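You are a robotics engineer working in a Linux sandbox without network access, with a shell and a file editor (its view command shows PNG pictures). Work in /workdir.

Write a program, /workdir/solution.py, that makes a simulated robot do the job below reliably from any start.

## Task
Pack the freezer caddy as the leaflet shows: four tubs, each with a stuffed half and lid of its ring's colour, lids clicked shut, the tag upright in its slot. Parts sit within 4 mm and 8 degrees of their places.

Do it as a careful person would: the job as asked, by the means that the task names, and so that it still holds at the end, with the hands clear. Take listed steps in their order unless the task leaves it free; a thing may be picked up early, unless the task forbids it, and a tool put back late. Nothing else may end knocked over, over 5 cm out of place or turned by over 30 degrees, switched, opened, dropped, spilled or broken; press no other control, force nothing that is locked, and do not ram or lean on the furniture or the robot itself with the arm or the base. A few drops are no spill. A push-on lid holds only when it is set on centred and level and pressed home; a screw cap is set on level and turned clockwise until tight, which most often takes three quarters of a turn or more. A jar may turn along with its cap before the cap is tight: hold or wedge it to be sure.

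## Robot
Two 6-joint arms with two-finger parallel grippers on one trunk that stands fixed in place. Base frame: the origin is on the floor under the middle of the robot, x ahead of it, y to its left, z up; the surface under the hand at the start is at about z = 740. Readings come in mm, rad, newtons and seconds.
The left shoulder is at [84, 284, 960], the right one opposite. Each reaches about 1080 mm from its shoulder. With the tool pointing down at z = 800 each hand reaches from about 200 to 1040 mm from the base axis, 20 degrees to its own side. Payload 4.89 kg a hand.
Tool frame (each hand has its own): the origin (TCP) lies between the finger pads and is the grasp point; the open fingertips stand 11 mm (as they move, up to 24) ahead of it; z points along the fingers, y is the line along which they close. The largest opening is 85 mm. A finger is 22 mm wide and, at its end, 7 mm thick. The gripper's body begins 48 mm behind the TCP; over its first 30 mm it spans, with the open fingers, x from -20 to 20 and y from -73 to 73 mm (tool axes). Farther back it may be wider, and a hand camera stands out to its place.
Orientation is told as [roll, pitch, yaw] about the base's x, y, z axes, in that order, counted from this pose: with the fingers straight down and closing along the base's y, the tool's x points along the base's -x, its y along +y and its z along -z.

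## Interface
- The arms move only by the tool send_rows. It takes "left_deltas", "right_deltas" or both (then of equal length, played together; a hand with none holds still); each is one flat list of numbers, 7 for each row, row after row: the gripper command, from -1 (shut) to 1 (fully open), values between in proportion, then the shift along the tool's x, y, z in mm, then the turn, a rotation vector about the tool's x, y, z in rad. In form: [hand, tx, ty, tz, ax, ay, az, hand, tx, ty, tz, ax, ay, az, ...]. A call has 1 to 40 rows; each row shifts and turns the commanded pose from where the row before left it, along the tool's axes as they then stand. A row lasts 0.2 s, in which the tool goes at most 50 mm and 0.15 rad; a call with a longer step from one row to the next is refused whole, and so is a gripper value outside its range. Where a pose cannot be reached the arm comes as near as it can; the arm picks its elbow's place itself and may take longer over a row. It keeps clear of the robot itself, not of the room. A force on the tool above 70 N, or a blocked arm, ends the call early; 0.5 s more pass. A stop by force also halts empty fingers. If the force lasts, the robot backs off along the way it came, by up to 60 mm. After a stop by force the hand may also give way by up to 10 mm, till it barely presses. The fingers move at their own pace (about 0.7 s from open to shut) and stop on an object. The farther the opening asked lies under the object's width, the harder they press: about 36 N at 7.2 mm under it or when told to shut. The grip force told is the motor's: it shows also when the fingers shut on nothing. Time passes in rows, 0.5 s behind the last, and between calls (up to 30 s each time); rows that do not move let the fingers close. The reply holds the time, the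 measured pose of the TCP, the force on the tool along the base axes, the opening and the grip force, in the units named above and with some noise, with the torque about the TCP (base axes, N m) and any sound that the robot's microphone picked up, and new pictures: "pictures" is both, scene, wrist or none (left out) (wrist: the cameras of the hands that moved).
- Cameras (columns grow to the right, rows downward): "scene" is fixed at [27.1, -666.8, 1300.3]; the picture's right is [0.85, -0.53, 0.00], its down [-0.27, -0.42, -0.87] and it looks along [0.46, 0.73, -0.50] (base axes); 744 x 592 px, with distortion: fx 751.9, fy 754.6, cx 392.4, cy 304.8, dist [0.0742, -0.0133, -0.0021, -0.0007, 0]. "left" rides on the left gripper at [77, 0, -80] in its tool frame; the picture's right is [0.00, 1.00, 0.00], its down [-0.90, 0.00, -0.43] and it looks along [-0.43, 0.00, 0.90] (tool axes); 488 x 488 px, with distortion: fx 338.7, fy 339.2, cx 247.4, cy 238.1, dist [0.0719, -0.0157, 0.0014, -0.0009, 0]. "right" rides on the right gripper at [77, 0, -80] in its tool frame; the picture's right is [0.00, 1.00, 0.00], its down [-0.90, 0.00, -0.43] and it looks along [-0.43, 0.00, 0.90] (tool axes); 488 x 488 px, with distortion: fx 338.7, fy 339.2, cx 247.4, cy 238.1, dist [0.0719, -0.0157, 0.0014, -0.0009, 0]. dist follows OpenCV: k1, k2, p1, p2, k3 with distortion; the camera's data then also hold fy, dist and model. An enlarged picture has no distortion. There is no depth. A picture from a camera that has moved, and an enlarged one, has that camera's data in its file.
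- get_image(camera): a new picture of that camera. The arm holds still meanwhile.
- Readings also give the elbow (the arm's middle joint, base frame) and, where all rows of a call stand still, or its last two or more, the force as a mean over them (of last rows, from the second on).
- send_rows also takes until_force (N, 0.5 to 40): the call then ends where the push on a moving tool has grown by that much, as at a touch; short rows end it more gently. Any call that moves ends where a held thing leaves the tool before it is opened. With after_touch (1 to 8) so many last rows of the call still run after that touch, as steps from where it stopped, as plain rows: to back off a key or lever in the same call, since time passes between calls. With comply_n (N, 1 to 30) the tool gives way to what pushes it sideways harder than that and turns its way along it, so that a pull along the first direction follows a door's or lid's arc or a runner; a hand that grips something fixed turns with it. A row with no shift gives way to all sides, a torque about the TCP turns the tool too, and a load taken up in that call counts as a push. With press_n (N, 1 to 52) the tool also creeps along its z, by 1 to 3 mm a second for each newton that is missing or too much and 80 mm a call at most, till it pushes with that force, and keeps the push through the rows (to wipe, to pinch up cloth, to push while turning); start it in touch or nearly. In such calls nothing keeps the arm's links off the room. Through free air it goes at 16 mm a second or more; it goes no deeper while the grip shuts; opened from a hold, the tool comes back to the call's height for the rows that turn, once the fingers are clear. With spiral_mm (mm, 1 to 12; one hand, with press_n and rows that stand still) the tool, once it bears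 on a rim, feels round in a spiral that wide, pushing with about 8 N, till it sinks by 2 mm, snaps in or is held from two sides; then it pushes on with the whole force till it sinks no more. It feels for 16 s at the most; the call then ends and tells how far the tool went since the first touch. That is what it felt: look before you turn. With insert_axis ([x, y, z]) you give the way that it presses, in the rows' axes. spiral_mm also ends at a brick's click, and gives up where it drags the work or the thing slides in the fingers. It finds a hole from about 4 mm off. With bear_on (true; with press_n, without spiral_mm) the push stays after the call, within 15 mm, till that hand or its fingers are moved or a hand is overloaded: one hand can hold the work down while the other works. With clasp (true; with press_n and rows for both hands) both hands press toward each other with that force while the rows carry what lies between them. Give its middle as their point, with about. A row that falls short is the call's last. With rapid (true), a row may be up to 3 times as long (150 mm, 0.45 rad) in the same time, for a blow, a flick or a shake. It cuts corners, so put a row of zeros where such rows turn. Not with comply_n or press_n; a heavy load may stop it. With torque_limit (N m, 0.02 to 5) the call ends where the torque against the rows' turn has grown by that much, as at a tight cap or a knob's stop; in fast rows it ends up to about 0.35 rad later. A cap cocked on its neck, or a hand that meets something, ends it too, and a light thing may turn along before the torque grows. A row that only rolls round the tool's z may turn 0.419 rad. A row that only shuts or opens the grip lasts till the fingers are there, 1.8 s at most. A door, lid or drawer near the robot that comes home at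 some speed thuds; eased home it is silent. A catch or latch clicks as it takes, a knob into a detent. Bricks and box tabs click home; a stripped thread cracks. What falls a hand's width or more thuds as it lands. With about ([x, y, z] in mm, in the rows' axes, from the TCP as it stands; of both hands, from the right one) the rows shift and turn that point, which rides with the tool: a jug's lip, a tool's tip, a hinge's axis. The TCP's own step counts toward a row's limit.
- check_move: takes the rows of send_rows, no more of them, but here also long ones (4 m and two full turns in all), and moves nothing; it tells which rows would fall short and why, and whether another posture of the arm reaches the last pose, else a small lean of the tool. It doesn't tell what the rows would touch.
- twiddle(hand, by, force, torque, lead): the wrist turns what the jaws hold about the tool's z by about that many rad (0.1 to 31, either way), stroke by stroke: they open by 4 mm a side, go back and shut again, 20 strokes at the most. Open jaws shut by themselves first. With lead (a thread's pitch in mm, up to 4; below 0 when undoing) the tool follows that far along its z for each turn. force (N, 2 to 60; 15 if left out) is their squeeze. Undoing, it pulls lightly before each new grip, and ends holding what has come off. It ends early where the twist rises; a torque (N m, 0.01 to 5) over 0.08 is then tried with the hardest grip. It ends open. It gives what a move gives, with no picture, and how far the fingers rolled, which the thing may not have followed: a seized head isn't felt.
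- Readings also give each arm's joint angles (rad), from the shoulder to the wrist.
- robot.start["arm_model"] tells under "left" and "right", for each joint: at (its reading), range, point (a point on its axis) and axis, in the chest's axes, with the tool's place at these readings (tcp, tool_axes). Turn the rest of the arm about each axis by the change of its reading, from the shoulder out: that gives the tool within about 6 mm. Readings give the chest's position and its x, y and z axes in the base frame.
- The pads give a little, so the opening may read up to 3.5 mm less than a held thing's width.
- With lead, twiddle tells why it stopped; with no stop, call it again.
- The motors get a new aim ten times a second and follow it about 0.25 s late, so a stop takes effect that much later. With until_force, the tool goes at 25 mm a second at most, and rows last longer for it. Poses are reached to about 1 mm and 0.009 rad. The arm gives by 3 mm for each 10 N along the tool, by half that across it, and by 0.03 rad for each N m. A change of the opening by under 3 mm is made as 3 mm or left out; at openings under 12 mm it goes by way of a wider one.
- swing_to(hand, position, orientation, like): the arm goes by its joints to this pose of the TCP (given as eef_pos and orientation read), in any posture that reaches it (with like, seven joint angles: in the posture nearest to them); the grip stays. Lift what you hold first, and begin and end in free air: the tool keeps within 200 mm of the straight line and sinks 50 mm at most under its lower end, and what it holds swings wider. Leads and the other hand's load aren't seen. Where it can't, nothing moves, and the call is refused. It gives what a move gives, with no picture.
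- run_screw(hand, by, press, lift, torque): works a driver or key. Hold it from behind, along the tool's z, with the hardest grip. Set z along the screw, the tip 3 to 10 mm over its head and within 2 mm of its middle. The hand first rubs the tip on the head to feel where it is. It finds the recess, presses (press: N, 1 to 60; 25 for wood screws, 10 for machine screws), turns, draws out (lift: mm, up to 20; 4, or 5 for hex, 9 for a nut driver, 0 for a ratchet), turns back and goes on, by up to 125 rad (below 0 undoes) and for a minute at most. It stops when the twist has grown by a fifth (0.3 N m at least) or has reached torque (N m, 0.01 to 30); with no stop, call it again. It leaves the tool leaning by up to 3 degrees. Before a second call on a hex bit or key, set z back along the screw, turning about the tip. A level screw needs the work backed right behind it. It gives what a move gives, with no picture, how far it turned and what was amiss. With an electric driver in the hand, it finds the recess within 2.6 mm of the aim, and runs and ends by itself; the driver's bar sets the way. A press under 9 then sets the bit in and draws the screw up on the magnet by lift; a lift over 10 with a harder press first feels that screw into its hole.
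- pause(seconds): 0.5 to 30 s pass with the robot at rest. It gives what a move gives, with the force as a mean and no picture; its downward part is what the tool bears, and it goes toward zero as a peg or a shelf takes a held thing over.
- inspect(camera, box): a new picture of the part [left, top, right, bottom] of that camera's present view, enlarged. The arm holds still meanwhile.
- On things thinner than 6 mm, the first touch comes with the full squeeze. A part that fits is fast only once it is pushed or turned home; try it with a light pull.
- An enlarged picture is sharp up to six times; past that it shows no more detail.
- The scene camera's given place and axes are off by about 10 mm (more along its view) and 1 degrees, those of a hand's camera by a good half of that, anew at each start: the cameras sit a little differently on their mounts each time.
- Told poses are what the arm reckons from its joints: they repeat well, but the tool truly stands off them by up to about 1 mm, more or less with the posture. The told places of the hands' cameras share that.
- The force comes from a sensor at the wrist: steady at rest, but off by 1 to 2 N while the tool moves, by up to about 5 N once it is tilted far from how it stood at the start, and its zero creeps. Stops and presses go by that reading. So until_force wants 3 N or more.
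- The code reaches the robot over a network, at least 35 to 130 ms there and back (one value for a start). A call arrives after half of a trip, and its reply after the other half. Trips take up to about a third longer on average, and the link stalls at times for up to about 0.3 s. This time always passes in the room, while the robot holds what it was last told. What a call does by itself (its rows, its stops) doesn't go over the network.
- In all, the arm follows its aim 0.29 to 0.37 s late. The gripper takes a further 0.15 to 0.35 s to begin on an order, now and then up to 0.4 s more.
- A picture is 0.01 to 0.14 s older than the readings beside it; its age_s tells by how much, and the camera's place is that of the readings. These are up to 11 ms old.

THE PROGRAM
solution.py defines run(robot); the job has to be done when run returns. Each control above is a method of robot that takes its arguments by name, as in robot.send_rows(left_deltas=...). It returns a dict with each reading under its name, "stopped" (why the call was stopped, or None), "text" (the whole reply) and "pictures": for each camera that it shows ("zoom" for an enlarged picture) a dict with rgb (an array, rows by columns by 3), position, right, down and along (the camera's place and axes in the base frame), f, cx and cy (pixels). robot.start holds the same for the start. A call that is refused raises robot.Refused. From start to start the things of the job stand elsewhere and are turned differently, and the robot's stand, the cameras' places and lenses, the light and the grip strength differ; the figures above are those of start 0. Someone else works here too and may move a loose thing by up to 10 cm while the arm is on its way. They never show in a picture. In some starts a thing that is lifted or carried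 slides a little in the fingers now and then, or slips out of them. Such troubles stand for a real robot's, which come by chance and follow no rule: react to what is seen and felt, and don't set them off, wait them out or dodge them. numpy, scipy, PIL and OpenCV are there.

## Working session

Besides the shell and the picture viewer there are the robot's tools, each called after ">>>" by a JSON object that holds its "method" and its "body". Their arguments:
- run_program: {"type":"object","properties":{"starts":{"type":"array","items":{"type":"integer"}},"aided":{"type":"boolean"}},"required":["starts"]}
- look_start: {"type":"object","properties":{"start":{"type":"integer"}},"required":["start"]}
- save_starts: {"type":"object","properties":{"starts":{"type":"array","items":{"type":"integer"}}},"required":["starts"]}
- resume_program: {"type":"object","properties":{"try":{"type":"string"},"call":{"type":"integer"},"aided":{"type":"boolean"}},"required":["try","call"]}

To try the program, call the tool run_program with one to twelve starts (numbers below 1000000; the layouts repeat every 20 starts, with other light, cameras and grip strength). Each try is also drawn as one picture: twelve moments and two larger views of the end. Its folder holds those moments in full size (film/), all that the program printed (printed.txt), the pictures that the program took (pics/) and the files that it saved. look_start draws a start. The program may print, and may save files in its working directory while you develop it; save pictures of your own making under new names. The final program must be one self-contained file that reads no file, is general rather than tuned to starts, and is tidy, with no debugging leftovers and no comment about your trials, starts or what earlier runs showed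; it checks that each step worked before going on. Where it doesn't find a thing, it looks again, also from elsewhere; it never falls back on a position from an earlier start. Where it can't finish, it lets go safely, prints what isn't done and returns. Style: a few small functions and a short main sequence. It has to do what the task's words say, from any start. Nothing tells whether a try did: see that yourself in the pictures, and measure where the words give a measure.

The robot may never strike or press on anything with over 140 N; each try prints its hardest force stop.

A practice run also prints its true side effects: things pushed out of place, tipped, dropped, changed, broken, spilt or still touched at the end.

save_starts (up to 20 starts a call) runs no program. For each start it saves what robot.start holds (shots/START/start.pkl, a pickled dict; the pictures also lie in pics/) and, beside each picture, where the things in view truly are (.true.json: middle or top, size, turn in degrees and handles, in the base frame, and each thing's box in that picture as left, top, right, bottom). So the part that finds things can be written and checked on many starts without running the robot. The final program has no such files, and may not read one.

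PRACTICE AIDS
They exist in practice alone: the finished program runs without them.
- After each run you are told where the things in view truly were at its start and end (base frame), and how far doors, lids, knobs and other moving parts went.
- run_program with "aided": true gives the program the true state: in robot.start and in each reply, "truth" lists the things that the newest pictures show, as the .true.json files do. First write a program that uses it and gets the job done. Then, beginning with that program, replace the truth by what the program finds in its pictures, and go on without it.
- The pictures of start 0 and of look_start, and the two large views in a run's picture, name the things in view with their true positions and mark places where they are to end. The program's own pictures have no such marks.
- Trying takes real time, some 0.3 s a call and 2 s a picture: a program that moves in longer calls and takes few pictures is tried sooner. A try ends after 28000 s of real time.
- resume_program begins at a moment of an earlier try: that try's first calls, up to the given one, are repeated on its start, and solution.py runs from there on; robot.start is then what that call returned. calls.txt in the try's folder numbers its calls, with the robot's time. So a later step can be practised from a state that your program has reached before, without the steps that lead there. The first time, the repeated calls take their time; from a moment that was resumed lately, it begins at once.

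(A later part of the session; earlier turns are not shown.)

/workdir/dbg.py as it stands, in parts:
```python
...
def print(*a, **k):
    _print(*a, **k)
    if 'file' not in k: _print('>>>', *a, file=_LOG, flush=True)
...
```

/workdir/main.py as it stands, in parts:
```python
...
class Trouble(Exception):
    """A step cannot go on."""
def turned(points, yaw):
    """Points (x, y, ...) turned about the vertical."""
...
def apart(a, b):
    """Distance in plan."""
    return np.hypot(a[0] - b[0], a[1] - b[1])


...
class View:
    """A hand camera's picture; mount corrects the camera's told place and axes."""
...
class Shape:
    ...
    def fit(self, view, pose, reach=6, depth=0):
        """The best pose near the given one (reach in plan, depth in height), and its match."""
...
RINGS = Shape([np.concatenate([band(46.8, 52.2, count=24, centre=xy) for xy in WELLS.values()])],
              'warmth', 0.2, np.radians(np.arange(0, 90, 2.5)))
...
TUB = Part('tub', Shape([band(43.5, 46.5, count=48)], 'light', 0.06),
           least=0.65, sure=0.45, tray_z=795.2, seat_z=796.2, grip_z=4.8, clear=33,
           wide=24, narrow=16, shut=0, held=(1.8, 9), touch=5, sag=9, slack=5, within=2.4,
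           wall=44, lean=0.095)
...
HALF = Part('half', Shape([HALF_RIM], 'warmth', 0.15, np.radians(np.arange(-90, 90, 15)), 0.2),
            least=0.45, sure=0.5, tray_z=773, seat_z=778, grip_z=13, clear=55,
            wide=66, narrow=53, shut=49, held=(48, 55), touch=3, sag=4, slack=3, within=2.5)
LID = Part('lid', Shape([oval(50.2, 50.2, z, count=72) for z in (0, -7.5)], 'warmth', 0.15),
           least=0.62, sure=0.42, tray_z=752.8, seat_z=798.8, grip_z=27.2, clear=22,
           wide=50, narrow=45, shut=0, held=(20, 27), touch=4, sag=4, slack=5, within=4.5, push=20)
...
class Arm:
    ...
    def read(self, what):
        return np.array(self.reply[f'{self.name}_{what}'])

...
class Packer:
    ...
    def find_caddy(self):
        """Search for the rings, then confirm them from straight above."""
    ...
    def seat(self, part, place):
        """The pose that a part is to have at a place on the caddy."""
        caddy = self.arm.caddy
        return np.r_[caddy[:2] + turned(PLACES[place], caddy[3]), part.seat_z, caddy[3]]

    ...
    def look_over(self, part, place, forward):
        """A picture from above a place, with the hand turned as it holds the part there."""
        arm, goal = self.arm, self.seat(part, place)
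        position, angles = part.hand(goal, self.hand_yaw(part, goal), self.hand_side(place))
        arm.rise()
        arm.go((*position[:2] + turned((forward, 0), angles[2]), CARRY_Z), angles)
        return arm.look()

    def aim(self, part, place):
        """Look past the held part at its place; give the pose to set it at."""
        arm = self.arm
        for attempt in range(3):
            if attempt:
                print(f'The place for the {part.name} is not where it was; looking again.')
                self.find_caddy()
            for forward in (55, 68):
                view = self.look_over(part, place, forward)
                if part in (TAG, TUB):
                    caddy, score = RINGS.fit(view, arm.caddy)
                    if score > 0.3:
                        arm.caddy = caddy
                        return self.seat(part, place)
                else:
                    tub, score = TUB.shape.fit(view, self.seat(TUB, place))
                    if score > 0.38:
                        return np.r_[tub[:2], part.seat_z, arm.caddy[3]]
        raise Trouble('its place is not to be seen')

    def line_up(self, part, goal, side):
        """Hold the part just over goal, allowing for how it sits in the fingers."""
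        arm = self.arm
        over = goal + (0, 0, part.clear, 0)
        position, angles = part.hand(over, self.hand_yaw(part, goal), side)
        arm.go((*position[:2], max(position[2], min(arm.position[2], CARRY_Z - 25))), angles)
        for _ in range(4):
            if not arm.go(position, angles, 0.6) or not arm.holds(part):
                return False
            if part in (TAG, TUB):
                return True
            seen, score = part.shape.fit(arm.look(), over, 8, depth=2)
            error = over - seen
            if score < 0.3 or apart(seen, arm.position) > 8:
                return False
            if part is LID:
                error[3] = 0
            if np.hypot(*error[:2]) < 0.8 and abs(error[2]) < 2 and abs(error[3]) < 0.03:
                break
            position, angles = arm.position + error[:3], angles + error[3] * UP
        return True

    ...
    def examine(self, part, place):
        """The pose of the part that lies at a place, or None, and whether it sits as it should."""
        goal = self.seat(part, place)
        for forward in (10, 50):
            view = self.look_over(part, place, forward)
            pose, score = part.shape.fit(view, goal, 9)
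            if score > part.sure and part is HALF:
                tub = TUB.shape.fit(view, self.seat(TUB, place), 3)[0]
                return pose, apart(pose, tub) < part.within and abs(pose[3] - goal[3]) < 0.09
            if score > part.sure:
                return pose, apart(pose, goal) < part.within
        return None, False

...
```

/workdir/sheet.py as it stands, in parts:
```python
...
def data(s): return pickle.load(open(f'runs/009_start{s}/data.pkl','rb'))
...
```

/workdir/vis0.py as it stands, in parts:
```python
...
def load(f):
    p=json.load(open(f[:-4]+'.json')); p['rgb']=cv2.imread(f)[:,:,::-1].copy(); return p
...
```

```bash
cd /workdir && ls runs/020_start400 runs/020_start400/film | head -40; ls runs/020_start400/pics | tail -5
cat > meas.py <<'EOF'
import numpy as np
from main import turned
# start: caddy (x,y,yaw), tag, lids (= tubs), halves (x,y,yaw)
R={
400:((489,126,93),(601,131,93),[(526,183),(532,72),(419,178),(425,67)],[(418,176,-86)]),
404:((454,24,-86),(343,17,94),[(419,-33),(527,-25),(410,76),(516,85)],[(516,85,94),(528,-25,96),(410,76,-84),(418,-33,-86)]),
413:((517,56,-89),(406,54,91),[(476,0),(586,1),(475,110),(584,112)],[(584,113,-88),(474,110,92),(586,1,-88),(476,1,-89)]),
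414:((559,61,80),(668,42,80),[(608,108),(590,-1),(503,128),(483,20)],[(503,128,-100)]),
415:((545,32,-88),(434,29,92),[(508,-24),(616,-22),(503,87),(612,90)],[(613,89,-87),(503,87,90),(616,-22,-86),(507,-23,92)]),
416:((480,18,-92),(369,22,88),[(548,71),(547,-41),(440,75),(437,-36)],[(548,70,-90),(440,75,89),(546,-41,-89),(436,-37,-93)]),
418:((418,55,-92),(306,59,89),[(375,1),(484,-2),(381,111),(488,108)],[(488,108,89),(382,110,-90)]),
419:((523,37,-90),(412,39,90),[(590,92),(592,-19),(485,92),(482,-18)],[(589,91,-90),(486,93,90),(592,-20,-89),(482,-18,89)]),
403:((604,124,94),(715,132,94),[(641,182),(533,174),(649,71),(541,64)],[(533,174,-86)]),
409:((561,12,-90),(450,11,90),[(522,-45),(627,-44),(521,65),(629,65)],[(630,63,-89),(521,64,90),(627,-45,-88),(521,-45,91)]),
412:((586,137,94),(696,144,94),[(622,195),(514,189),(630,85),(521,77)],[(521,76,-86),(629,85,93),(514,187,-85),(622,195,93)]),
417:((504,90,-86),(394,83,94),[(568,147),(577,39),(460,143),(466,32)],[(568,146,-87),(580,39,-84)]),
}
for k,(c,t,L,H) in R.items():
    a=np.radians(c[2]); o=np.array(c[:2])+turned((0,14),a)
    W=np.array([o+turned((x,y),a) for x in (-55,55) for y in (-54,54)])
    e=lambda p:np.linalg.norm(W-p[:2],axis=1).min()
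    dy=lambda y:(y-c[2]+90)%180-90
    print(k,'tag %.1f/%d'%(np.linalg.norm(o+turned((0,-125),a)-t[:2]),dy(t[2])),'lids',[round(float(e(np.array(p))),1) for p in L],'halves',[(round(float(e(np.array(p))),1),dy(p[2])) for p in H])
EOF
python3 meas.py
```

```text
runs/020_start400:
calls.txt
film
film.png
pics
printed.txt
solution.py

runs/020_start400/film:
00_0s.png
01_22s.png
02_64s.png
03_89s.png
04_113s.png
05_140s.png
06_197s.png
07_246s.png
08_306s.png
09_381s.png
10_523s.png
11_580s.png
464_right.png
466_right.json
466_right.png
468_right.json
468_right.png
400 tag 1.4/0 lids [0.1, 1.2, 1.0, 1.2] halves [(1.4, 1)]
404 tag 0.8/0 lids [1.3, 1.7, 0.3, 2.4] halves [(2.4, 0), (2.6, 2), (0.3, 2), (0.7, 0)]
413 tag 0.1/0 lids [2.0, 1.2, 1.1, 0.2] halves [(0.8, 1), (2.1, 1), (1.2, 1), (2.1, 0)]
414 tag 0.4/0 lids [0.2, 1.5, 1.7, 1.5] halves [(1.7, 0)]
415 tag 0.9/0 lids [1.1, 1.8, 1.4, 1.2] halves [(2.0, 1), (1.4, -2), (1.8, 2), (1.4, 0)]
416 tag 0.1/0 lids [1.9, 1.9, 2.0, 1.2] halves [(2.0, 2), (2.0, 1), (1.7, 3), (2.5, -1)]
418 tag 1.1/1 lids [1.2, 0.3, 1.1, 0.4] halves [(0.4, 1), (2.5, 2)]
419 tag 2.0/0 lids [1.0, 1.4, 2.0, 1.0] halves [(2.2, 0), (3.2, 0), (2.2, 1), (1.0, -1)]
403 tag 0.4/0 lids [1.0, 0.7, 1.6, 1.1] halves [(0.7, 0)]
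409 tag 1.0/0 lids [2.2, 2.2, 2.0, 2.0] halves [(4.1, 1), (3.0, 0), (2.8, 2), (2.0, 1)]
412 tag 1.0/0 lids [0.3, 1.9, 0.3, 1.1] halves [(1.7, 0), (0.7, -1), (0.4, 1), (0.3, -1)]
417 tag 1.0/0 lids [2.6, 1.6, 1.0, 2.0] halves [(3.6, -1), (4.4, 2)]
```

View /workdir/runs/020_start400/film.png

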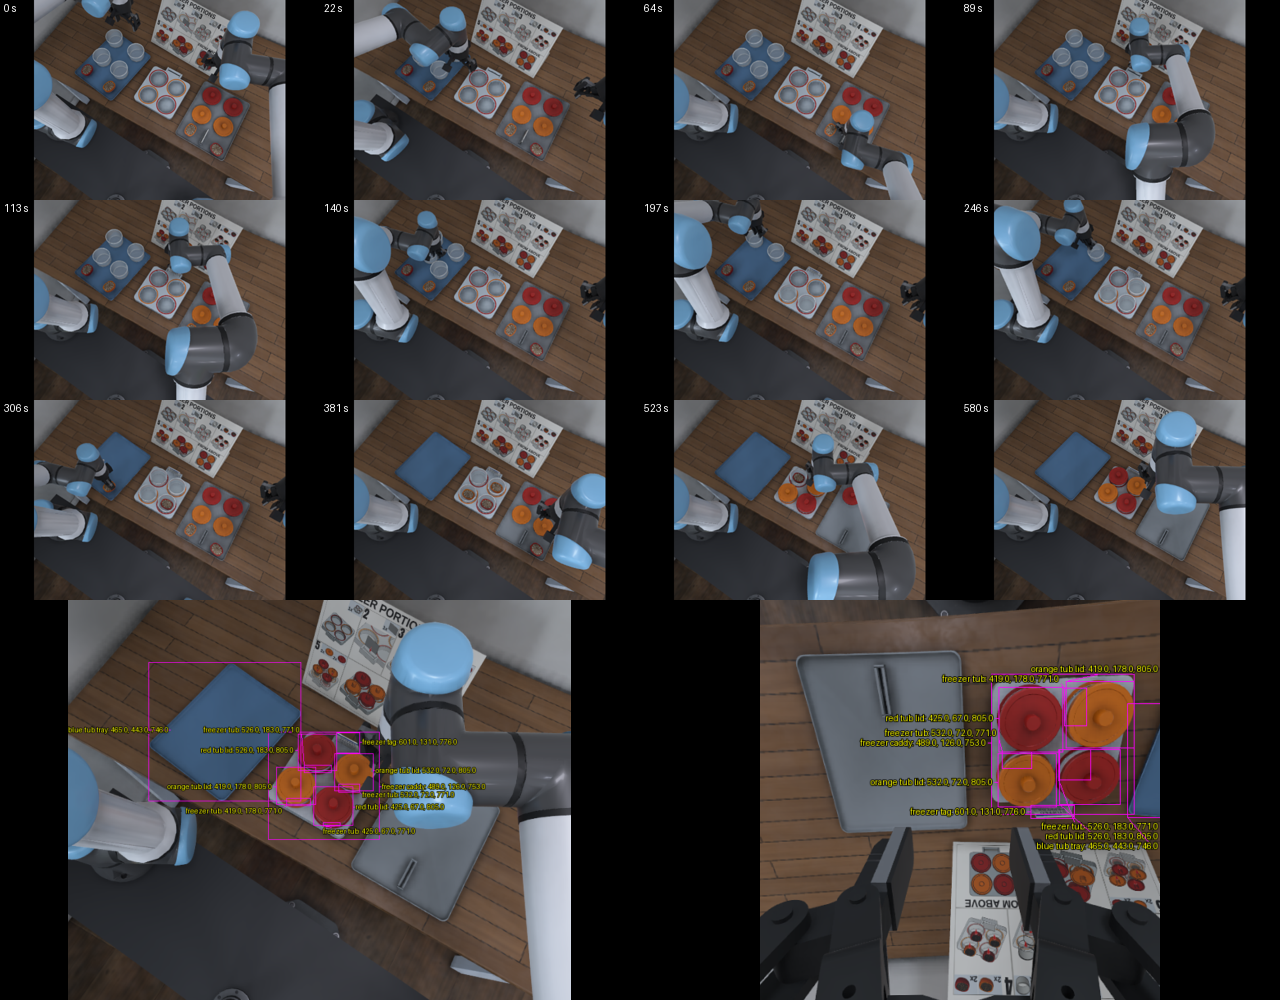

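```bash
cd /workdir && ls shots | head -30; ls shots/0 shots/0/pics 2>/dev/null; python3 - <<'EOF'
import json,glob
f=sorted(glob.glob('shots/*/pics/*scene*.true.json')+glob.glob('shots/*/*scene*.true.json'))[0]
d=json.load(open(f)); print(f, type(d))
s=json.dumps(d); print(len(s)); print(s[:1800])
EOF
cat >> meas.py <<'EOF'
import collections
acc=collections.defaultdict(list); hacc=collections.defaultdict(list)
for k,(c,t,L,H) in R.items():
    a=np.radians(c[2])
    for p in L:
        q=turned(np.array(p,float)-c[:2],-a); acc[(np.sign(q[0]),np.sign(q[1]-13))].append(q)
for k,v in acc.items(): print(k,np.mean(v,0).round(1),np.std(v,0).round(1))
EOF
python3 meas.py | tail -4; cat stats.py | head -50
```

```text
0
1
10
11
12
13
14
15
16
17
18
19
2
3
4
5
6
7
8
9
shots/0:
pics
start.pkl

shots/0/pics:
000_left.json
000_left.png
000_left.true.json
000_right.json
000_right.png
000_right.true.json
000_scene.json
000_scene.png
000_scene.true.json
shots/0/pics/000_scene.true.json <class 'dict'>
2800
{"time_s": 0.0, "things": [{"name": "freezer caddy", "centre": [489.0, 126.0, 753.0], "size": [230.0, 250.0, 26.0], "yaw": 93.0, "tilt": 0, "foot_top_z": [740.0, 766.0], "box": [258, 271, 472, 401]}, {"name": "freezer tub", "centre": [592.0, 522.0, 770.0], "size": [92.0, 92.0, 52.0], "yaw": -120.0, "tilt": 0, "foot_top_z": [744.0, 796.0], "box": [285, 185, 336, 230]}, {"name": "red stuffed half", "centre": [356.0, 530.0, 763.0], "size": [68.0, 52.0, 39.0], "yaw": 3.0, "tilt": 0, "foot_top_z": [744.0, 783.0], "box": [164, 223, 205, 251]}, {"name": "freezer tub", "centre": [585.0, 370.0, 770.0], "size": [92.0, 92.0, 52.0], "yaw": 160.0, "tilt": 0, "foot_top_z": [744.0, 796.0], "box": [320, 213, 375, 262]}, {"name": "orange stuffed half", "centre": [378.0, -106.0, 763.0], "size": [68.0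, 52.0, 39.0], "yaw": -4.0, "tilt": 0, "foot_top_z": [744.0, 783.0], "box": [361, 414, 421, 462]}, {"name": "freezer tub", "centre": [458.0, 506.0, 770.0], "size": [92.0, 92.0, 52.0], "yaw": -95.0, "tilt": 0, "foot_top_z": [744.0, 796.0], "box": [217, 201, 273, 248]}, {"name": "orange stuffed half", "centre": [343.0, 375.0, 763.0], "size": [68.0, 52.0, 39.0], "yaw": -14.0, "tilt": 0, "foot_top_z": [744.0, 783.0], "box": [187, 259, 231, 290]}, {"name": "freezer tub", "centre": [448.0, 382.0, 770.0], "size": [92.0, 92.0, 52.0], "yaw": -95.0, "tilt": 0, "foot_top_z": [744.0, 796.0], "box": [240, 226, 298, 279]}, {"name": "red stuffed half", "centre": [364.0, -260.0, 763.0], "size": [68.0, 52.0, 39.0], "yaw": 72.0, "tilt": 0, "foot_top_z": [744.0, 783.0], "box": [434, 499, 494, 567]}, {"name": "freezer tag", "centre": [385.0, -180.0, 772.0], "size": [70.0, 3.0, 56.0], "yaw": 2.0, "tilt": 0, "foot_top_z": [744.0, 800.0], "box": [405, 433, 463, 494]}, {"name": "red tub lid", "centre": [602.0, -109.
(np.float64(1.0), np.float64(-1.0)) [ 55.2 -40.4] [0.6 1.1]
(np.float64(-1.0), np.float64(-1.0)) [-55.3 -40.3] [0.9 1. ]
(np.float64(1.0), np.float64(1.0)) [55.8 68.1] [0.8 1.1]
(np.float64(-1.0), np.float64(1.0)) [-54.8  67.6] [1.2 0.9]
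import sys,re,ast,collections
import numpy as np
S=collections.defaultdict(list)
for d in sys.argv[1:]:
    L=open(d+'/log.txt').read().split('\n'); last={}; arm=None; prev=None
    for i,l in enumerate(L):
        if l[:2] in('l ','r '): arm=l[0]
        m=re.match(r'\s+FIT (\d+) (\S+) (\S+) (\[.*?\]) (\S+) d (\[.*?\]) (\S+) q (\S+)',l)
        if not m: continue
        n,who,name,p,yaw,dd,dy,s=m.groups(); p=np.array(ast.literal_eval(p)); dd=np.array(ast.literal_eval(dd)); w=who.split('<')[0]
        if 'review' in who: continue
        if w=='examine' and name=='tub' and prev!=('examine','half'):
            side=np.sign(p[1]-last['aim','caddy'][1])
            S['tub placed - goal, side %+d'%side].append(dd[:2])
        if w=='examine' and name=='tub' and prev==('examine','half'):
            S['half - tub '+arm].append((last['examine','half']-p)[:2]); S['tub after half - before '+arm].append((p-last['aim','tub'])[:2]); S['half - goal '+arm].append(last['d'][:2])
        if w=='examine' and name=='lid':
            S['lid - tub before'].append((p-last['aim','tub'])[:2]); S['lid - goal'].append(dd[:2])
        if w=='aim' and name=='tub': S['tub at aim - goal '+arm].append(dd[:2])
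        last[w,name]=p; last['d']=dd; prev=(w,name)
for k,v in sorted(S.items()):
    v=np.array(v); r=np.hypot(*v.T)
    print(f'{k:32s} n={len(v):3d} mean {v.mean(0).round(2)} sd {v.std(0).round(2)} r50 {np.median(r):.1f} r95 {np.percentile(r,95):.1f} max {r.max():.1f}')
```

```bash
cd /workdir && python3 stats.py runs/015_* runs/016_* runs/019_*; sed -n '165,200p' runs/019_start303/log.txt | cut -c1-190
```

```text
half - goal l                    n= 71 mean [ 0.04 -1.09] sd [1.03 1.07] r50 1.5 r95 3.2 max 3.7
half - goal r                    n= 74 mean [0.02 0.12] sd [1.   0.97] r50 1.2 r95 2.4 max 3.0
half - tub l                     n= 71 mean [-0.04 -0.79] sd [0.4  0.57] r50 0.9 r95 1.8 max 1.9
half - tub r                     n= 74 mean [ 0.02 -0.11] sd [0.4  0.52] r50 0.5 r95 1.2 max 1.3
lid - goal                       n=144 mean [0.65 0.09] sd [1.1  0.98] r50 1.2 r95 2.8 max 4.0
lid - tub before                 n=144 mean [0.38 0.15] sd [0.62 0.48] r50 0.7 r95 1.6 max 2.2
tub after half - before l        n= 71 mean [0.12 0.02] sd [0.27 0.23] r50 0.2 r95 0.7 max 1.2
tub after half - before r        n= 74 mean [0.14 0.31] sd [0.29 0.24] r50 0.4 r95 0.8 max 1.3
tub at aim - goal l              n= 71 mean [-0.05 -0.34] sd [0.82 0.79] r50 1.1 r95 1.9 max 2.4
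tub at aim - goal r              n=219 mean [ 0.13 -0.07] sd [0.89 0.79] r50 1.1 r95 1.9 max 3.0
tub placed - goal, side +1       n= 72 mean [ 0.03 -0.07] sd [0.67 0.71] r50 0.8 r95 1.6 max 2.1
tub placed - goal, side -1       n= 72 mean [ 0.34 -0.2 ] sd [0.82 0.65] r50 0.9 r95 1.8 max 2.5
l 224.2 look_over<examine [650.4, 225.6, 905.2] [-0.096, 0.0, -0.002] e [-0.1, 0.4, 0.2] F [0.0, 0.1, -0.5] op 15.9 0.2 
    FIT 37 examine<fill tub [640.8, 180.2, 796.2] 93.9 d [0.3, -1.1, 0.0] 0.0 q 1.0
l 226.9 find<take [510.2, 451.6, 1120.0] [0.002, 0.003, 0.0] e [-0.2, -1.1, 0.0] F [0.2, -0.3, 0.1] op 15.9 0.0 
    FIT 38 find<take half [427.0, 488.3, 773.0] 16.9 d [-0.2, -0.6, 0.0] 1.9 q 1.0
l 229.9 pick<take [426.9, 487.2, 851.1] [-0.004, 0.002, 0.297] e [-0.1, -1.1, 0.1] F [0.1, 0.0, -0.1] op 65.9 0.0 
    FIT 39 pick<take half [427.5, 488.5, 773.0] 16.8 d [0.6, 0.3, 0.0] -0.1 q 1.0
l 231.2 pick<take [427.7, 489.0, 820.8] [0.004, -0.002, 0.295] e [0.2, 0.5, -0.2] F [0.4, 0.0, 0.4] op 65.9 0.2 
l 233.6 lower<pick [428.1, 489.4, 785.4] [0.004, -0.002, 0.295] e [0.4, 0.4, -0.6] F [0.1, -0.2, 0.4] op 65.9 0.1 
    FIT 40 pick<take half [427.4, 488.4, 773.0] 17.3 d [-0.2, -0.1, 0.0] 0.6 q 1.0
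l 236.5 grip<pick [428.1, 489.4, 785.1] [0.002, -0.002, 0.295] e [0.0, 0.0, -0.3] F [-0.1, -0.3, 0.4] op 51.3 0.1 ['stopped in row 2 (left hand): the held thing left the tool; the comman']
l 237.6 grip<pick [428.1, 489.4, 785.5] [0.002, -0.002, 0.295] e [0.0, 0.0, 0.4] F [0.0, -0.3, 1.7] op 50.0 4.4 
l 239.8 pick<take [427.9, 489.2, 850.0] [0.002, -0.002, 0.295] e [-0.2, -0.2, -0.5] F [0.2, 0.7, -1.5] op 50.0 3.8 
l 241.3 rise<look_over [427.7, 489.2, 904.8] [0.002, -0.002, 0.295] e [-0.2, 0.0, -0.2] F [0.4, 0.2, -1.8] op 50.0 4.1 
l 245.1 look_over<aim [543.5, 9.2, 905.4] [0.003, 0.004, -1.505] e [-0.5, -0.0, 0.4] F [-0.2, 0.4, -0.9] op 50.0 3.9 
    FIT 41 aim<deliver tub [539.3, 61.9, 796.2] 93.9 d [-0.9, -2.2, 0.0] 0.0 q 0.71
l 246.7 line_up<deliver [539.3, 61.6, 879.7] [0.0, -0.007, -1.503] e [-0.0, -0.3, -0.3] F [0.3, -0.2, -1.2] op 50.0 4.1 
l 247.8 line_up<deliver [539.2, 62.2, 846.2] [-0.005, 0.005, -1.502] e [-0.1, 0.3, 0.2] F [0.4, 0.3, -0.4] op 50.0 4.4 
    FIT 42 line_up<deliver half [538.7, 63.1, 833.5] 93.4 d [-0.6, 1.2, 0.5] -0.5 q 0.96
l 249.1 line_up<deliver [539.8, 61.0, 845.9] [0.003, 0.002, -1.494] e [-0.0, -0.0, 0.2] F [-0.1, 0.2, -1.2] op 50.0 4.0 
    FIT 43 line_up<deliver half [539.4, 61.6, 833.1] 94.3 d [0.0, -0.3, 0.1] 0.4 q 0.93
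l 252.7 lower<set_in [540.6, 60.6, 789.7] [0.003, 0.002, -1.494] e [0.8, -0.4, 6.8] F [0.8, 0.7, -1.1] op 50.0 3.7 ['stopped in row 14 (left hand): the force on the tool changed by as muc']
l 254.5 grip<let_go [540.6, 60.6, 789.7] [0.003, 0.002, -1.494] e [0.0, 0.0, 0.0] F [0.0, 0.0, -0.5] op 53.2 0.0 
l 256.3 let_go<deliver [540.0, 60.8, 815.2] [0.003, 0.002, -1.494] e [-0.6, 0.2, 0.5] F [0.4, 0.3, -0.2] op 53.2 0.1 
l 257.6 rise<let_go [540.1, 60.8, 855.5] [0.003, 0.002, -1.494] e [0.1, 0.0, 0.3] F [0.9, -0.5, -0.2] op 53.2 0.0 
l 259.0 rise<look_over [540.1, 60.8, 904.3] [0.003, 0.002, -1.494] e [0.0, 0.0, -0.7] F [0.6, 0.3, -0.5] op 53.2 0.0 
l 260.2 look_over<examine [540.5, 54.0, 905.1] [0.003, 0.002, -1.503] e [-0.4, -0.1, 0.1] F [0.6, 0.4, 0.1] op 53.2 0.1 
    FIT 44 examine<fill half [540.8, 60.8, 778.0] 94.8 d [0.5, -3.3, 0.0] 0.9 q 0.99
    FIT 44 examine<fill tub [540.3, 62.0, 796.2] 93.9 d [0.0, -2.1, 0.0] 0.0 q 0.88
l 263.7 find<take [511.2, 453.1, 1119.3] [-0.003, 0.002, 0.002] e [0.8, 0.4, -0.7] F [0.8, 0.5, -0.3] op 53.2 0.1 
    FIT 45 find<take half [452.7, 333.1, 773.0] 0.4 d [0.6, -1.1, 0.0] 0.4 q 0.8
l 266.6 pick<take [453.0, 333.4, 850.5] [-0.002, 0.002, 0.002] e [0.3, 0.3, -0.5] F [0.4, 0.3, -0.1] op 66.4 0.1 
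    FIT 46 pick<take half [453.0, 334.1, 773.0] 0.2 d [0.3, 1.0, 0.0] -0.1 q 0.99
l 268.0 pick<take [453.0, 334.2, 821.7] [-0.002, 0.002, 0.01] e [-0.0, 0.1, 0.7] F [0.7, 0.8, 0.2] op 66.4 0.0 
l 270.6 lower<pick [453.4, 334.2, 785.0] [-0.002, 0.002, 0.01] e [0.4, 0.0, -1.0] F [0.3, 0.1, 0.7] op 66.4 0.1 
    FIT 47 pick<take half [452.8, 334.2, 773.0] -1.0 d [-0.3, 0.1, 0.0] -1.2 q 1.0
l 272.3 grip<pick [453.5, 334.3, 785.5] [0.0, 0.0, 0.01] e [0.1, 0.1, 0.5] F [1.0, 0.6, 1.6] op 50.0 7.3 
```

```bash
cd /workdir && cat > rg.py <<'EOF'
import pickle, numpy as np, glob, sys, collections
from main import *
S=collections.defaultdict(list)
for d in sorted(glob.glob(sys.argv[1])):
    D=pickle.load(open(d+'/data.pkl','rb'))
    for i,e in enumerate(D):
        names=[f[0] for f in e['fits']]
        if e['tag'].startswith('look_over<aim') and names==['tub'] and abs(e['rpy'][2])>1: k='aim half '+e['hand']
        elif e['tag'].startswith('look_over<examine') and names[:1]==['half']: k='exam half '+e['hand']
        else: continue
        v=View(e['pic'],e['mount']); p,s=RINGS.fit(v,e['caddy'])
        S[k].append(np.r_[(p-e['caddy'])[:2],np.degrees(p[3]-e['caddy'][3]),s])
for k,v in S.items():
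    v=np.array(v); print(k,len(v),'mean',v.mean(0).round(2),'sd',v.std(0).round(2),'max',np.abs(v).max(0).round(2),'minq',v[:,3].min().round(2))
EOF
python3 rg.py 'runs/019_*'
```

```text
aim half left 24 mean [0.   0.03 0.04 0.48] sd [0.32 0.34 0.1  0.04] max [0.69 0.72 0.45 0.55] minq 0.35
exam half left 24 mean [ 0.05  0.08 -0.01  0.61] sd [0.21 0.3  0.05 0.06] max [0.57 0.69 0.11 0.7 ] minq 0.52
aim half right 24 mean [ 0.03 -0.18  0.07  0.42] sd [0.17 0.2  0.12 0.03] max [0.41 0.67 0.35 0.47] minq 0.35
exam half right 24 mean [-0.07 -0.07  0.    0.56] sd [0.14 0.19 0.05 0.07] max [0.43 0.5  0.13 0.66] minq 0.44
```

```bash
cd /workdir && python3 - <<'EOF'
s=open('main.py').read()
a=s.index('    def aim(self, part, place):'); b=s.index('    def line_up(')
new='''    def sight(self, part, place, view):
        """The pose to set a part at, from a picture of its place, or None.

        A tub has play in its well: its lid follows it, its half goes midway between the two.
        """
        if part is not LID:
            caddy, score = RINGS.fit(view, self.arm.caddy)
            if score > 0.3:
                self.arm.caddy = caddy
            elif part is not HALF:
                return None
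        goal = self.seat(part, place)
        if part in (HALF, LID):
            tub, score = TUB.shape.fit(view, self.seat(TUB, place))
            if score < 0.38:
                return None
            goal[:2] += (tub - goal)[:2] * (1 if part is LID else 0.5)
        return goal

    def aim(self, part, place):
        """Look past the held part at its place; give the pose to set it at."""
        for attempt in range(3):
            if attempt:
                print(f'The place for the {part.name} is not where it was; looking again.')
                self.find_caddy()
            for forward in (55, 68):
                goal = self.sight(part, place, self.look_over(part, place, forward))
                if goal is not None:
                    return goal
        raise Trouble('its place is not to be seen')

'''
s=s[:a]+new+s[b:]
old='''                return pose, apart(pose, tub) < part.within and abs(pose[3] - goal[3]) < 0.09
'''
new='''                off = max(apart(pose, tub), apart(pose, goal))
                return pose, off < part.within and abs(pose[3] - goal[3]) < 0.09
'''
assert old in s
s=s.replace(old,new)
old="touch=3, sag=4, slack=3, within=2.5)"
assert old in s
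s=s.replace(old,"touch=3, sag=4, slack=3, within=2.8)")
open('main.py','w').write(s)
EOF
awk 'length>100' main.py; cat main.py dbg.py > solution.py
sed -i "s/w=who.split('<')\[0\]/w=who.split('<')[0].replace('sight','aim')/" stats.py; grep -c sight stats.py
```

```text
1
```

>>> {"method": "run_program", "body": {"starts": [409,417,303,317,306,419,301,310]}}

```text
start 409: the program ran to its end; ended at 512 s after 392 calls; force stops 0; side effects: none; picture: runs/021_start409/film.png
truly, at the start (base frame, mm): freezer caddy middle [561.0, 12.0, 753.0], turned -90.0 degrees; freezer tub middle [689.0, 421.0, 770.0], turned 63.0 degrees; red stuffed half middle [455.0, 432.0, 763.0], turned 6.0 degrees; freezer tub middle [675.0, 286.0, 770.0], turned -92.0 degrees; orange stuffed half middle [454.0, -238.0, 763.0], turned 2.0 degrees; freezer tub middle [558.0, 414.0, 770.0], turned -92.0 degrees; orange stuffed half middle [450.0, 276.0, 763.0], turned -11.0 degrees; freezer tub middle [555.0, 290.0, 770.0], turned -92.0 degrees; red stuffed half middle [475.0, -385.0, 763.0], turned 13.0 degrees; freezer tag middle [468.0, -311.0, 772.0], turned 8.0 degrees; red tub lid middle [677.0, -218.0, 759.0], turned -82.0 degrees; orange tub lid middle [558.0, -235.0, 759.0], turned -82.0 degrees; orange tub lid middle [576.0, -358.0, 759.0], turned -82.0 degrees; red tub lid middle [695.0, -340.0, 759.0], turned -82.0 degrees; grey lid tray middle [579.0, -295.0, 749.0], turned -82.0 degrees; freezer leaflet middle [869.0, 106.0, 873.0], turned -88.0 degrees
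truly, at the end (base frame, mm): freezer caddy middle [561.0, 12.0, 753.0], turned -90.0 degrees; freezer tub middle [520.0, -45.0, 771.0], turned 68.0 degrees; red stuffed half middle [629.0, 66.0, 768.0], turned -89.0 degrees; freezer tub middle [521.0, 65.0, 771.0], turned -90.0 degrees; orange stuffed half middle [521.0, 64.0, 768.0], turned 91.0 degrees; freezer tub middle [630.0, -45.0, 771.0], turned -91.0 degrees; orange stuffed half middle [630.0, -46.0, 768.0], turned -89.0 degrees; freezer tub middle [629.0, 66.0, 771.0], turned -63.0 degrees; red stuffed half middle [520.0, -45.0, 768.0], turned 90.0 degrees; freezer tag middle [450.0, 12.0, 776.0], turned 90.0 degrees; red tub lid middle [629.0, 66.0, 805.0], turned -82.0 degrees; orange tub lid middle [630.0, -45.0, 805.0], turned -81.0 degrees; orange tub lid middle [521.0, 65.0, 805.0], turned -81.0 degrees; red tub lid middle [520.0, -45.0, 805.0], turned -82.0 degrees; blue tub tray middle [569.0, 351.0, 746.0], turned -92.0 degrees
Missed the tub; looking again.
The caddy is packed.

start 417: the program ran to its end; ended at 550 s after 406 calls; force stops 0; side effects: none; picture: runs/021_start417/film.png
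truly, at the start (base frame, mm): freezer caddy middle [504.0, 90.0, 753.0], turned -86.0 degrees; freezer tub middle [596.0, 459.0, 770.0], turned -84.0 degrees; red stuffed half middle [371.0, 453.0, 763.0], turned 14.0 degrees; freezer tub middle [616.0, 347.0, 770.0], turned -3.0 degrees; orange stuffed half middle [426.0, -159.0, 763.0], turned -3.0 degrees; freezer tub middle [477.0, 447.0, 770.0], turned -84.0 degrees; orange stuffed half middle [387.0, 298.0, 763.0], turned -3.0 degrees; freezer tub middle [489.0, 324.0, 770.0], turned -84.0 degrees; red stuffed half middle [433.0, -307.0, 763.0], turned 8.0 degrees; freezer tag middle [433.0, -233.0, 772.0], turned 3.0 degrees; red tub lid middle [650.0, -161.0, 759.0], turned -87.0 degrees; orange tub lid middle [530.0, -167.0, 759.0], turned -87.0 degrees; orange tub lid middle [536.0, -291.0, 759.0], turned -87.0 degrees; red tub lid middle [656.0, -285.0, 759.0], turned -87.0 degrees; grey lid tray middle [545.0, -228.0, 749.0], turned -87.0 degrees; blue tub tray middle [495.0, 387.0, 746.0], turned -84.0 degrees
truly, at the end (base frame, mm): freezer caddy middle [504.0, 90.0, 753.0], turned -86.0 degrees; freezer tub middle [461.0, 141.0, 771.0], turned -85.0 degrees; red stuffed half middle [570.0, 149.0, 768.0], turned -87.0 degrees; freezer tub middle [569.0, 148.0, 771.0], turned -85.0 degrees; freezer tub middle [577.0, 38.0, 771.0], turned -86.0 degrees; freezer tag middle [394.0, 83.0, 776.0], turned 93.0 degrees; red tub lid middle [468.0, 32.0, 805.0], turned -87.0 degrees; orange tub lid middle [461.0, 141.0, 805.0], turned -88.0 degrees; orange tub lid middle [577.0, 38.0, 805.0], turned -87.0 degrees; red tub lid middle [569.0, 148.0, 805.0], turned -87.0 degrees
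The caddy is packed.

start 303: the program ran to its end; ended at 532 s after 380 calls; force stops 0; side effects: none; picture: runs/021_start303/film.png
truly, at the start (base frame, mm): freezer caddy middle [604.0, 124.0, 753.0], turned 94.0 degrees; freezer tub middle [650.0, 509.0, 770.0], turned -81.0 degrees; red stuffed half middle [427.0, 489.0, 763.0], turned 17.0 degrees; freezer tub middle [670.0, 387.0, 770.0], turned -81.0 degrees; orange stuffed half middle [471.0, -114.0, 763.0], turned -1.0 degrees; freezer tub middle [532.0, 490.0, 770.0], turned -81.0 degrees; orange stuffed half middle [452.0, 335.0, 763.0], turned 0.0 degrees; freezer tub middle [552.0, 367.0, 770.0], turned -81.0 degrees; red stuffed half middle [483.0, -261.0, 763.0], turned 10.0 degrees; freezer tag middle [481.0, -187.0, 772.0], turned 5.0 degrees; red tub lid middle [695.0, -106.0, 759.0], turned -85.0 degrees; orange tub lid middle [575.0, -117.0, 759.0], turned -85.0 degrees; orange tub lid middle [586.0, -240.0, 759.0], turned -85.0 degrees; red tub lid middle [706.0, -230.0, 759.0], turned -85.0 degrees; blue tub tray middle [554.0, 431.0, 746.0], turned -81.0 degrees; grey lid tray middle [593.0, -177.0, 749.0], turned -85.0 degrees
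truly, at the end (base frame, mm): freezer caddy middle [604.0, 124.0, 753.0], turned 94.0 degrees; freezer tub middle [648.0, 71.0, 771.0], turned -67.0 degrees; red stuffed half middle [539.0, 64.0, 768.0], turned -86.0 degrees; freezer tub middle [640.0, 182.0, 771.0], turned -82.0 degrees; orange stuffed half middle [648.0, 71.0, 768.0], turned 93.0 degrees; freezer tub middle [539.0, 63.0, 771.0], turned -67.0 degrees; orange stuffed half middle [533.0, 173.0, 768.0], turned -86.0 degrees; freezer tub middle [533.0, 174.0, 771.0], turned -80.0 degrees; red stuffed half middle [640.0, 181.0, 768.0], turned 93.0 degrees; freezer tag middle [713.0, 131.0, 776.0], turned 94.0 degrees; red tub lid middle [640.0, 182.0, 805.0], turned -85.0 degrees; orange tub lid middle [648.0, 71.0, 805.0], turned -84.0 degrees; orange tub lid middle [533.0, 174.0, 805.0], turned -84.0 degrees; red tub lid middle [539.0, 63.0, 805.0], turned -85.0 degrees; blue tub tray middle [554.0, 431.0, 746.0], turned -81.0 degrees
The caddy is packed.

start 317: the program ran to its end; ended at 522 s after 391 calls; force stops 0; side effects: none; picture: runs/021_start317/film.png
truly, at the start (base frame, mm): freezer caddy middle [504.0, 90.0, 753.0], turned -86.0 degrees; freezer tub middle [596.0, 459.0, 770.0], turned -84.0 degrees; red stuffed half middle [371.0, 453.0, 763.0], turned 14.0 degrees; freezer tub middle [616.0, 347.0, 770.0], turned -3.0 degrees; orange stuffed half middle [426.0, -159.0, 763.0], turned -3.0 degrees; freezer tub middle [477.0, 447.0, 770.0], turned -84.0 degrees; orange stuffed half middle [387.0, 298.0, 763.0], turned -3.0 degrees; freezer tub middle [489.0, 324.0, 770.0], turned -84.0 degrees; red stuffed half middle [433.0, -307.0, 763.0],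 turned 8.0 degrees; freezer tag middle [433.0, -233.0, 772.0], turned 3.0 degrees; red tub lid middle [650.0, -161.0, 759.0], turned -87.0 degrees; orange tub lid middle [530.0, -167.0, 759.0], turned -87.0 degrees; orange tub lid middle [536.0, -291.0, 759.0], turned -87.0 degrees; red tub lid middle [656.0, -285.0, 759.0], turned -87.0 degrees; grey lid tray middle [545.0, -228.0, 749.0], turned -87.0 degrees; blue tub tray middle [495.0, 387.0, 746.0], turned -84.0 degrees
truly, at the end (base frame, mm): freezer caddy middle [504.0, 90.0, 753.0], turned -86.0 degrees; freezer tub middle [460.0, 142.0, 771.0], turned -85.0 degrees; red stuffed half middle [570.0, 147.0, 768.0], turned -86.0 degrees; freezer tub middle [569.0, 148.0, 771.0], turned -84.0 degrees; orange stuffed half middle [576.0, 38.0, 768.0], turned -86.0 degrees; freezer tub middle [576.0, 38.0, 771.0], turned -86.0 degrees; freezer tag middle [394.0, 83.0, 776.0], turned 94.0 degrees; red tub lid middle [468.0, 32.0, 805.0], turned -87.0 degrees; orange tub lid middle [460.0, 142.0, 805.0], turned -87.0 degrees; orange tub lid middle [576.0, 38.0, 805.0], turned -86.0 degrees; red tub lid middle [569.0, 148.0, 805.0], turned -88.0 degrees
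The caddy is packed.

start 306: the program ran to its end; ended at 506 s after 382 calls; force stops 0; side effects: none; picture: runs/021_start306/film.png
truly, at the start (base frame, mm): freezer caddy middle [611.0, 135.0, 753.0], turned -77.0 degrees; freezer tub middle [739.0, 530.0, 770.0], turned -90.0 degrees; red stuffed half middle [515.0, 548.0, 763.0], turned 8.0 degrees; freezer tub middle [738.0, 406.0, 770.0], turned -90.0 degrees; orange stuffed half middle [508.0, -123.0, 763.0], turned -1.0 degrees; freezer tub middle [619.0, 531.0, 770.0], turned -90.0 degrees; orange stuffed half middle [514.0, 392.0, 763.0], turned -9.0 degrees; freezer tub middle [618.0, 407.0, 770.0], turned -90.0 degrees; red stuffed half middle [522.0, -271.0, 763.0], turned 10.0 degrees; freezer tag middle [519.0, -197.0, 772.0], turned 5.0 degrees; red tub lid middle [732.0, -114.0, 759.0], turned -85.0 degrees; orange tub lid middle [613.0, -126.0, 759.0], turned -85.0 degrees; orange tub lid middle [625.0, -249.0, 759.0], turned -85.0 degrees; red tub lid middle [744.0, -238.0, 759.0], turned -85.0 degrees; grey lid tray middle [631.0, -186.0, 749.0], turned -85.0 degrees; blue tub tray middle [630.0, 469.0, 746.0], turned -90.0 degrees
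truly, at the end (base frame, mm): freezer caddy middle [612.0, 135.0, 753.0], turned -77.0 degrees; freezer tub middle [560.0, 180.0, 771.0], turned -91.0 degrees; red stuffed half middle [665.0, 203.0, 768.0], turned -75.0 degrees; freezer tub middle [585.0, 73.0, 771.0], turned -90.0 degrees; freezer tub middle [692.0, 96.0, 771.0], turned -90.0 degrees; freezer tub middle [665.0, 205.0, 771.0], turned -63.0 degrees; freezer tag middle [503.0, 112.0, 776.0], turned 103.0 degrees; red tub lid middle [585.0, 73.0, 805.0], turned -84.0 degrees; orange tub lid middle [692.0, 96.0, 805.0], turned -84.0 degrees; orange tub lid middle [560.0, 180.0, 805.0], turned -84.0 degrees; red tub lid middle [665.0, 205.0, 805.0], turned -84.0 degrees; blue tub tray middle [630.0, 469.0, 746.0], turned -90.0 degrees
The caddy is packed.

start 419: the program ran to its end; ended at 567 s after 435 calls; force stops 0; side effects: none; picture: runs/021_start419/film.png
truly, at the start (base frame, mm): freezer caddy middle [523.0, 37.0, 753.0], turned -90.0 degrees; freezer tub middle [555.0, 434.0, 770.0], turned 41.0 degrees; red stuffed half middle [333.0, 402.0, 763.0], turned 15.0 degrees; freezer tub middle [591.0, 264.0, 770.0], turned 125.0 degrees; orange stuffed half middle [372.0, -199.0, 763.0], turned -4.0 degrees; freezer tub middle [438.0, 398.0, 770.0], turned -83.0 degrees; orange stuffed half middle [351.0, 247.0, 763.0], turned -2.0 degrees; freezer tub middle [452.0, 275.0, 770.0], turned -83.0 degrees; red stuffed half middle [378.0, -347.0, 763.0], turned 7.0 degrees; freezer tag middle [379.0, -273.0, 772.0], turned 2.0 degrees; red tub lid middle [597.0, -203.0, 759.0], turned -88.0 degrees; orange tub lid middle [477.0, -207.0, 759.0], turned -88.0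 degrees; orange tub lid middle [481.0, -331.0, 759.0], turned -88.0 degrees; red tub lid middle [601.0, -326.0, 759.0], turned -88.0 degrees; grey lid tray middle [491.0, -269.0, 749.0], turned -88.0 degrees; freezer leaflet middle [785.0, 81.0, 873.0], turned -91.0 degrees
truly, at the end (base frame, mm): freezer caddy middle [523.0, 38.0, 753.0], turned -90.0 degrees; freezer tub middle [484.0, 92.0, 771.0], turned 42.0 degrees; red stuffed half middle [590.0, 93.0, 768.0], turned -91.0 degrees; freezer tub middle [482.0, -18.0, 771.0], turned 125.0 degrees; orange stuffed half middle [484.0, 93.0, 768.0], turned 90.0 degrees; freezer tub middle [591.0, 93.0, 771.0], turned -83.0 degrees; orange stuffed half middle [591.0, -19.0, 768.0], turned -90.0 degrees; freezer tub middle [591.0, -19.0, 771.0], turned -81.0 degrees; red stuffed half middle [483.0, -18.0, 772.0], turned 87.0 degrees; freezer tag middle [412.0, 40.0, 776.0], turned 90.0 degrees; red tub lid middle [591.0, 93.0, 805.0], turned -88.0 degrees; orange tub lid middle [591.0, -19.0, 805.0], turned -87.0 degrees; orange tub lid middle [484.0, 92.0, 805.0], turned -88.0 degrees; red tub lid middle [482.0, -18.0, 805.0], turned -88.0 degrees
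The half is not in its place yet; trying again.
The caddy is packed.

start 301: the program ran to its end; ended at 573 s after 412 calls; force stops 0; side effects: none; picture: runs/021_start301/film.png
truly, at the start (base frame, mm): freezer caddy middle [601.0, -21.0, 753.0], turned -85.0 degrees; freezer tub middle [682.0, 323.0, 770.0], turned -90.0 degrees; red stuffed half middle [458.0, 341.0, 763.0], turned 8.0 degrees; freezer tub middle [681.0, 199.0, 770.0], turned -90.0 degrees; orange stuffed half middle [475.0, -253.0, 763.0], turned -2.0 degrees; freezer tub middle [562.0, 324.0, 770.0], turned -90.0 degrees; orange stuffed half middle [457.0, 185.0, 763.0], turned -9.0 degrees; freezer tub middle [561.0, 200.0, 770.0], turned -90.0 degrees; red stuffed half middle [485.0, -400.0, 763.0], turned 9.0 degrees; freezer tag middle [484.0, -326.0, 772.0], turned 4.0 degrees; red tub lid middle [700.0, -251.0, 759.0], turned -86.0 degrees; orange tub lid middle [580.0, -258.0, 759.0], turned -86.0 degrees; orange tub lid middle [588.0, -382.0, 759.0], turned -86.0 degrees; red tub lid middle [708.0, -374.0, 759.0], turned -86.0 degrees; grey lid tray middle [596.0, -319.0, 749.0], turned -86.0 degrees; blue tub tray middle [573.0, 262.0, 746.0], turned -90.0 degrees
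truly, at the end (base frame, mm): freezer caddy middle [602.0, -21.0, 753.0], turned -85.0 degrees; freezer tub middle [559.0, 30.0, 771.0], turned -92.0 degrees; red stuffed half middle [666.0, 39.0, 768.0], turned -85.0 degrees; freezer tub middle [567.0, -80.0, 771.0], turned -91.0 degrees; freezer tub middle [675.0, -70.0, 771.0], turned -91.0 degrees; freezer tub middle [666.0, 39.0, 771.0], turned -61.0 degrees; freezer tag middle [491.0, -30.0, 776.0], turned 95.0 degrees; red tub lid middle [567.0, -80.0, 805.0], turned -86.0 degrees; orange tub lid middle [675.0, -70.0, 805.0], turned -86.0 degrees; orange tub lid middle [559.0, 30.0, 805.0], turned -86.0 degrees; red tub lid middle [666.0, 39.0, 805.0], turned -87.0 degrees
The tub is not in its place yet; trying again.
The caddy is packed.

start 310: the program ran to its end; ended at 516 s after 400 calls; force stops 0; side effects: none; picture: runs/021_start310/film.png
truly, at the start (base frame, mm): freezer caddy middle [435.0, 47.0, 753.0], turned -94.0 degrees; freezer tub middle [563.0, 441.0, 770.0], turned -83.0 degrees; red stuffed half middle [338.0, 431.0, 763.0], turned 15.0 degrees; freezer tub middle [577.0, 318.0, 770.0], turned -83.0 degrees; orange stuffed half middle [375.0, -202.0, 763.0], turned -2.0 degrees; freezer tub middle [443.0, 427.0, 770.0], turned -83.0 degrees; orange stuffed half middle [356.0, 276.0, 763.0], turned -2.0 degrees; freezer tub middle [458.0, 304.0, 770.0], turned -83.0 degrees; red stuffed half middle [385.0, -350.0, 763.0], turned 9.0 degrees; freezer tag middle [384.0, -276.0, 772.0], turned 4.0 degrees; red tub lid middle [600.0, -201.0, 759.0], turned -86.0 degrees; orange tub lid middle [480.0, -208.0, 759.0], turned -86.0 degrees; orange tub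 lid middle [488.0, -332.0, 759.0], turned -86.0 degrees; red tub lid middle [608.0, -324.0, 759.0], turned -86.0 degrees; grey lid tray middle [496.0, -269.0, 749.0], turned -86.0 degrees; blue tub tray middle [463.0, 367.0, 746.0], turned -83.0 degrees
truly, at the end (base frame, mm): freezer caddy middle [435.0, 47.0, 753.0], turned -94.0 degrees; freezer tub middle [400.0, 104.0, 771.0], turned -79.0 degrees; red stuffed half middle [507.0, 96.0, 768.0], turned -93.0 degrees; freezer tub middle [392.0, -5.0, 771.0], turned -85.0 degrees; orange stuffed half middle [399.0, 103.0, 768.0], turned 85.0 degrees; freezer tub middle [507.0, 97.0, 771.0], turned -85.0 degrees; orange stuffed half middle [498.0, -14.0, 768.0], turned -94.0 degrees; freezer tub middle [499.0, -13.0, 771.0], turned -84.0 degrees; red stuffed half middle [391.0, -5.0, 768.0], turned 85.0 degrees; freezer tag middle [325.0, 56.0, 776.0], turned 85.0 degrees; red tub lid middle [392.0, -5.0, 805.0], turned -84.0 degrees; orange tub lid middle [499.0, -13.0, 805.0], turned -86.0 degrees; orange tub lid middle [400.0, 104.0, 805.0], turned -87.0 degrees; red tub lid middle [507.0, 97.0, 805.0], turned -86.0 degrees; blue tub tray middle [463.0, 367.0, 746.0], turned -83.0 degrees
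Missed the tub; looking again.
The caddy is packed.
```

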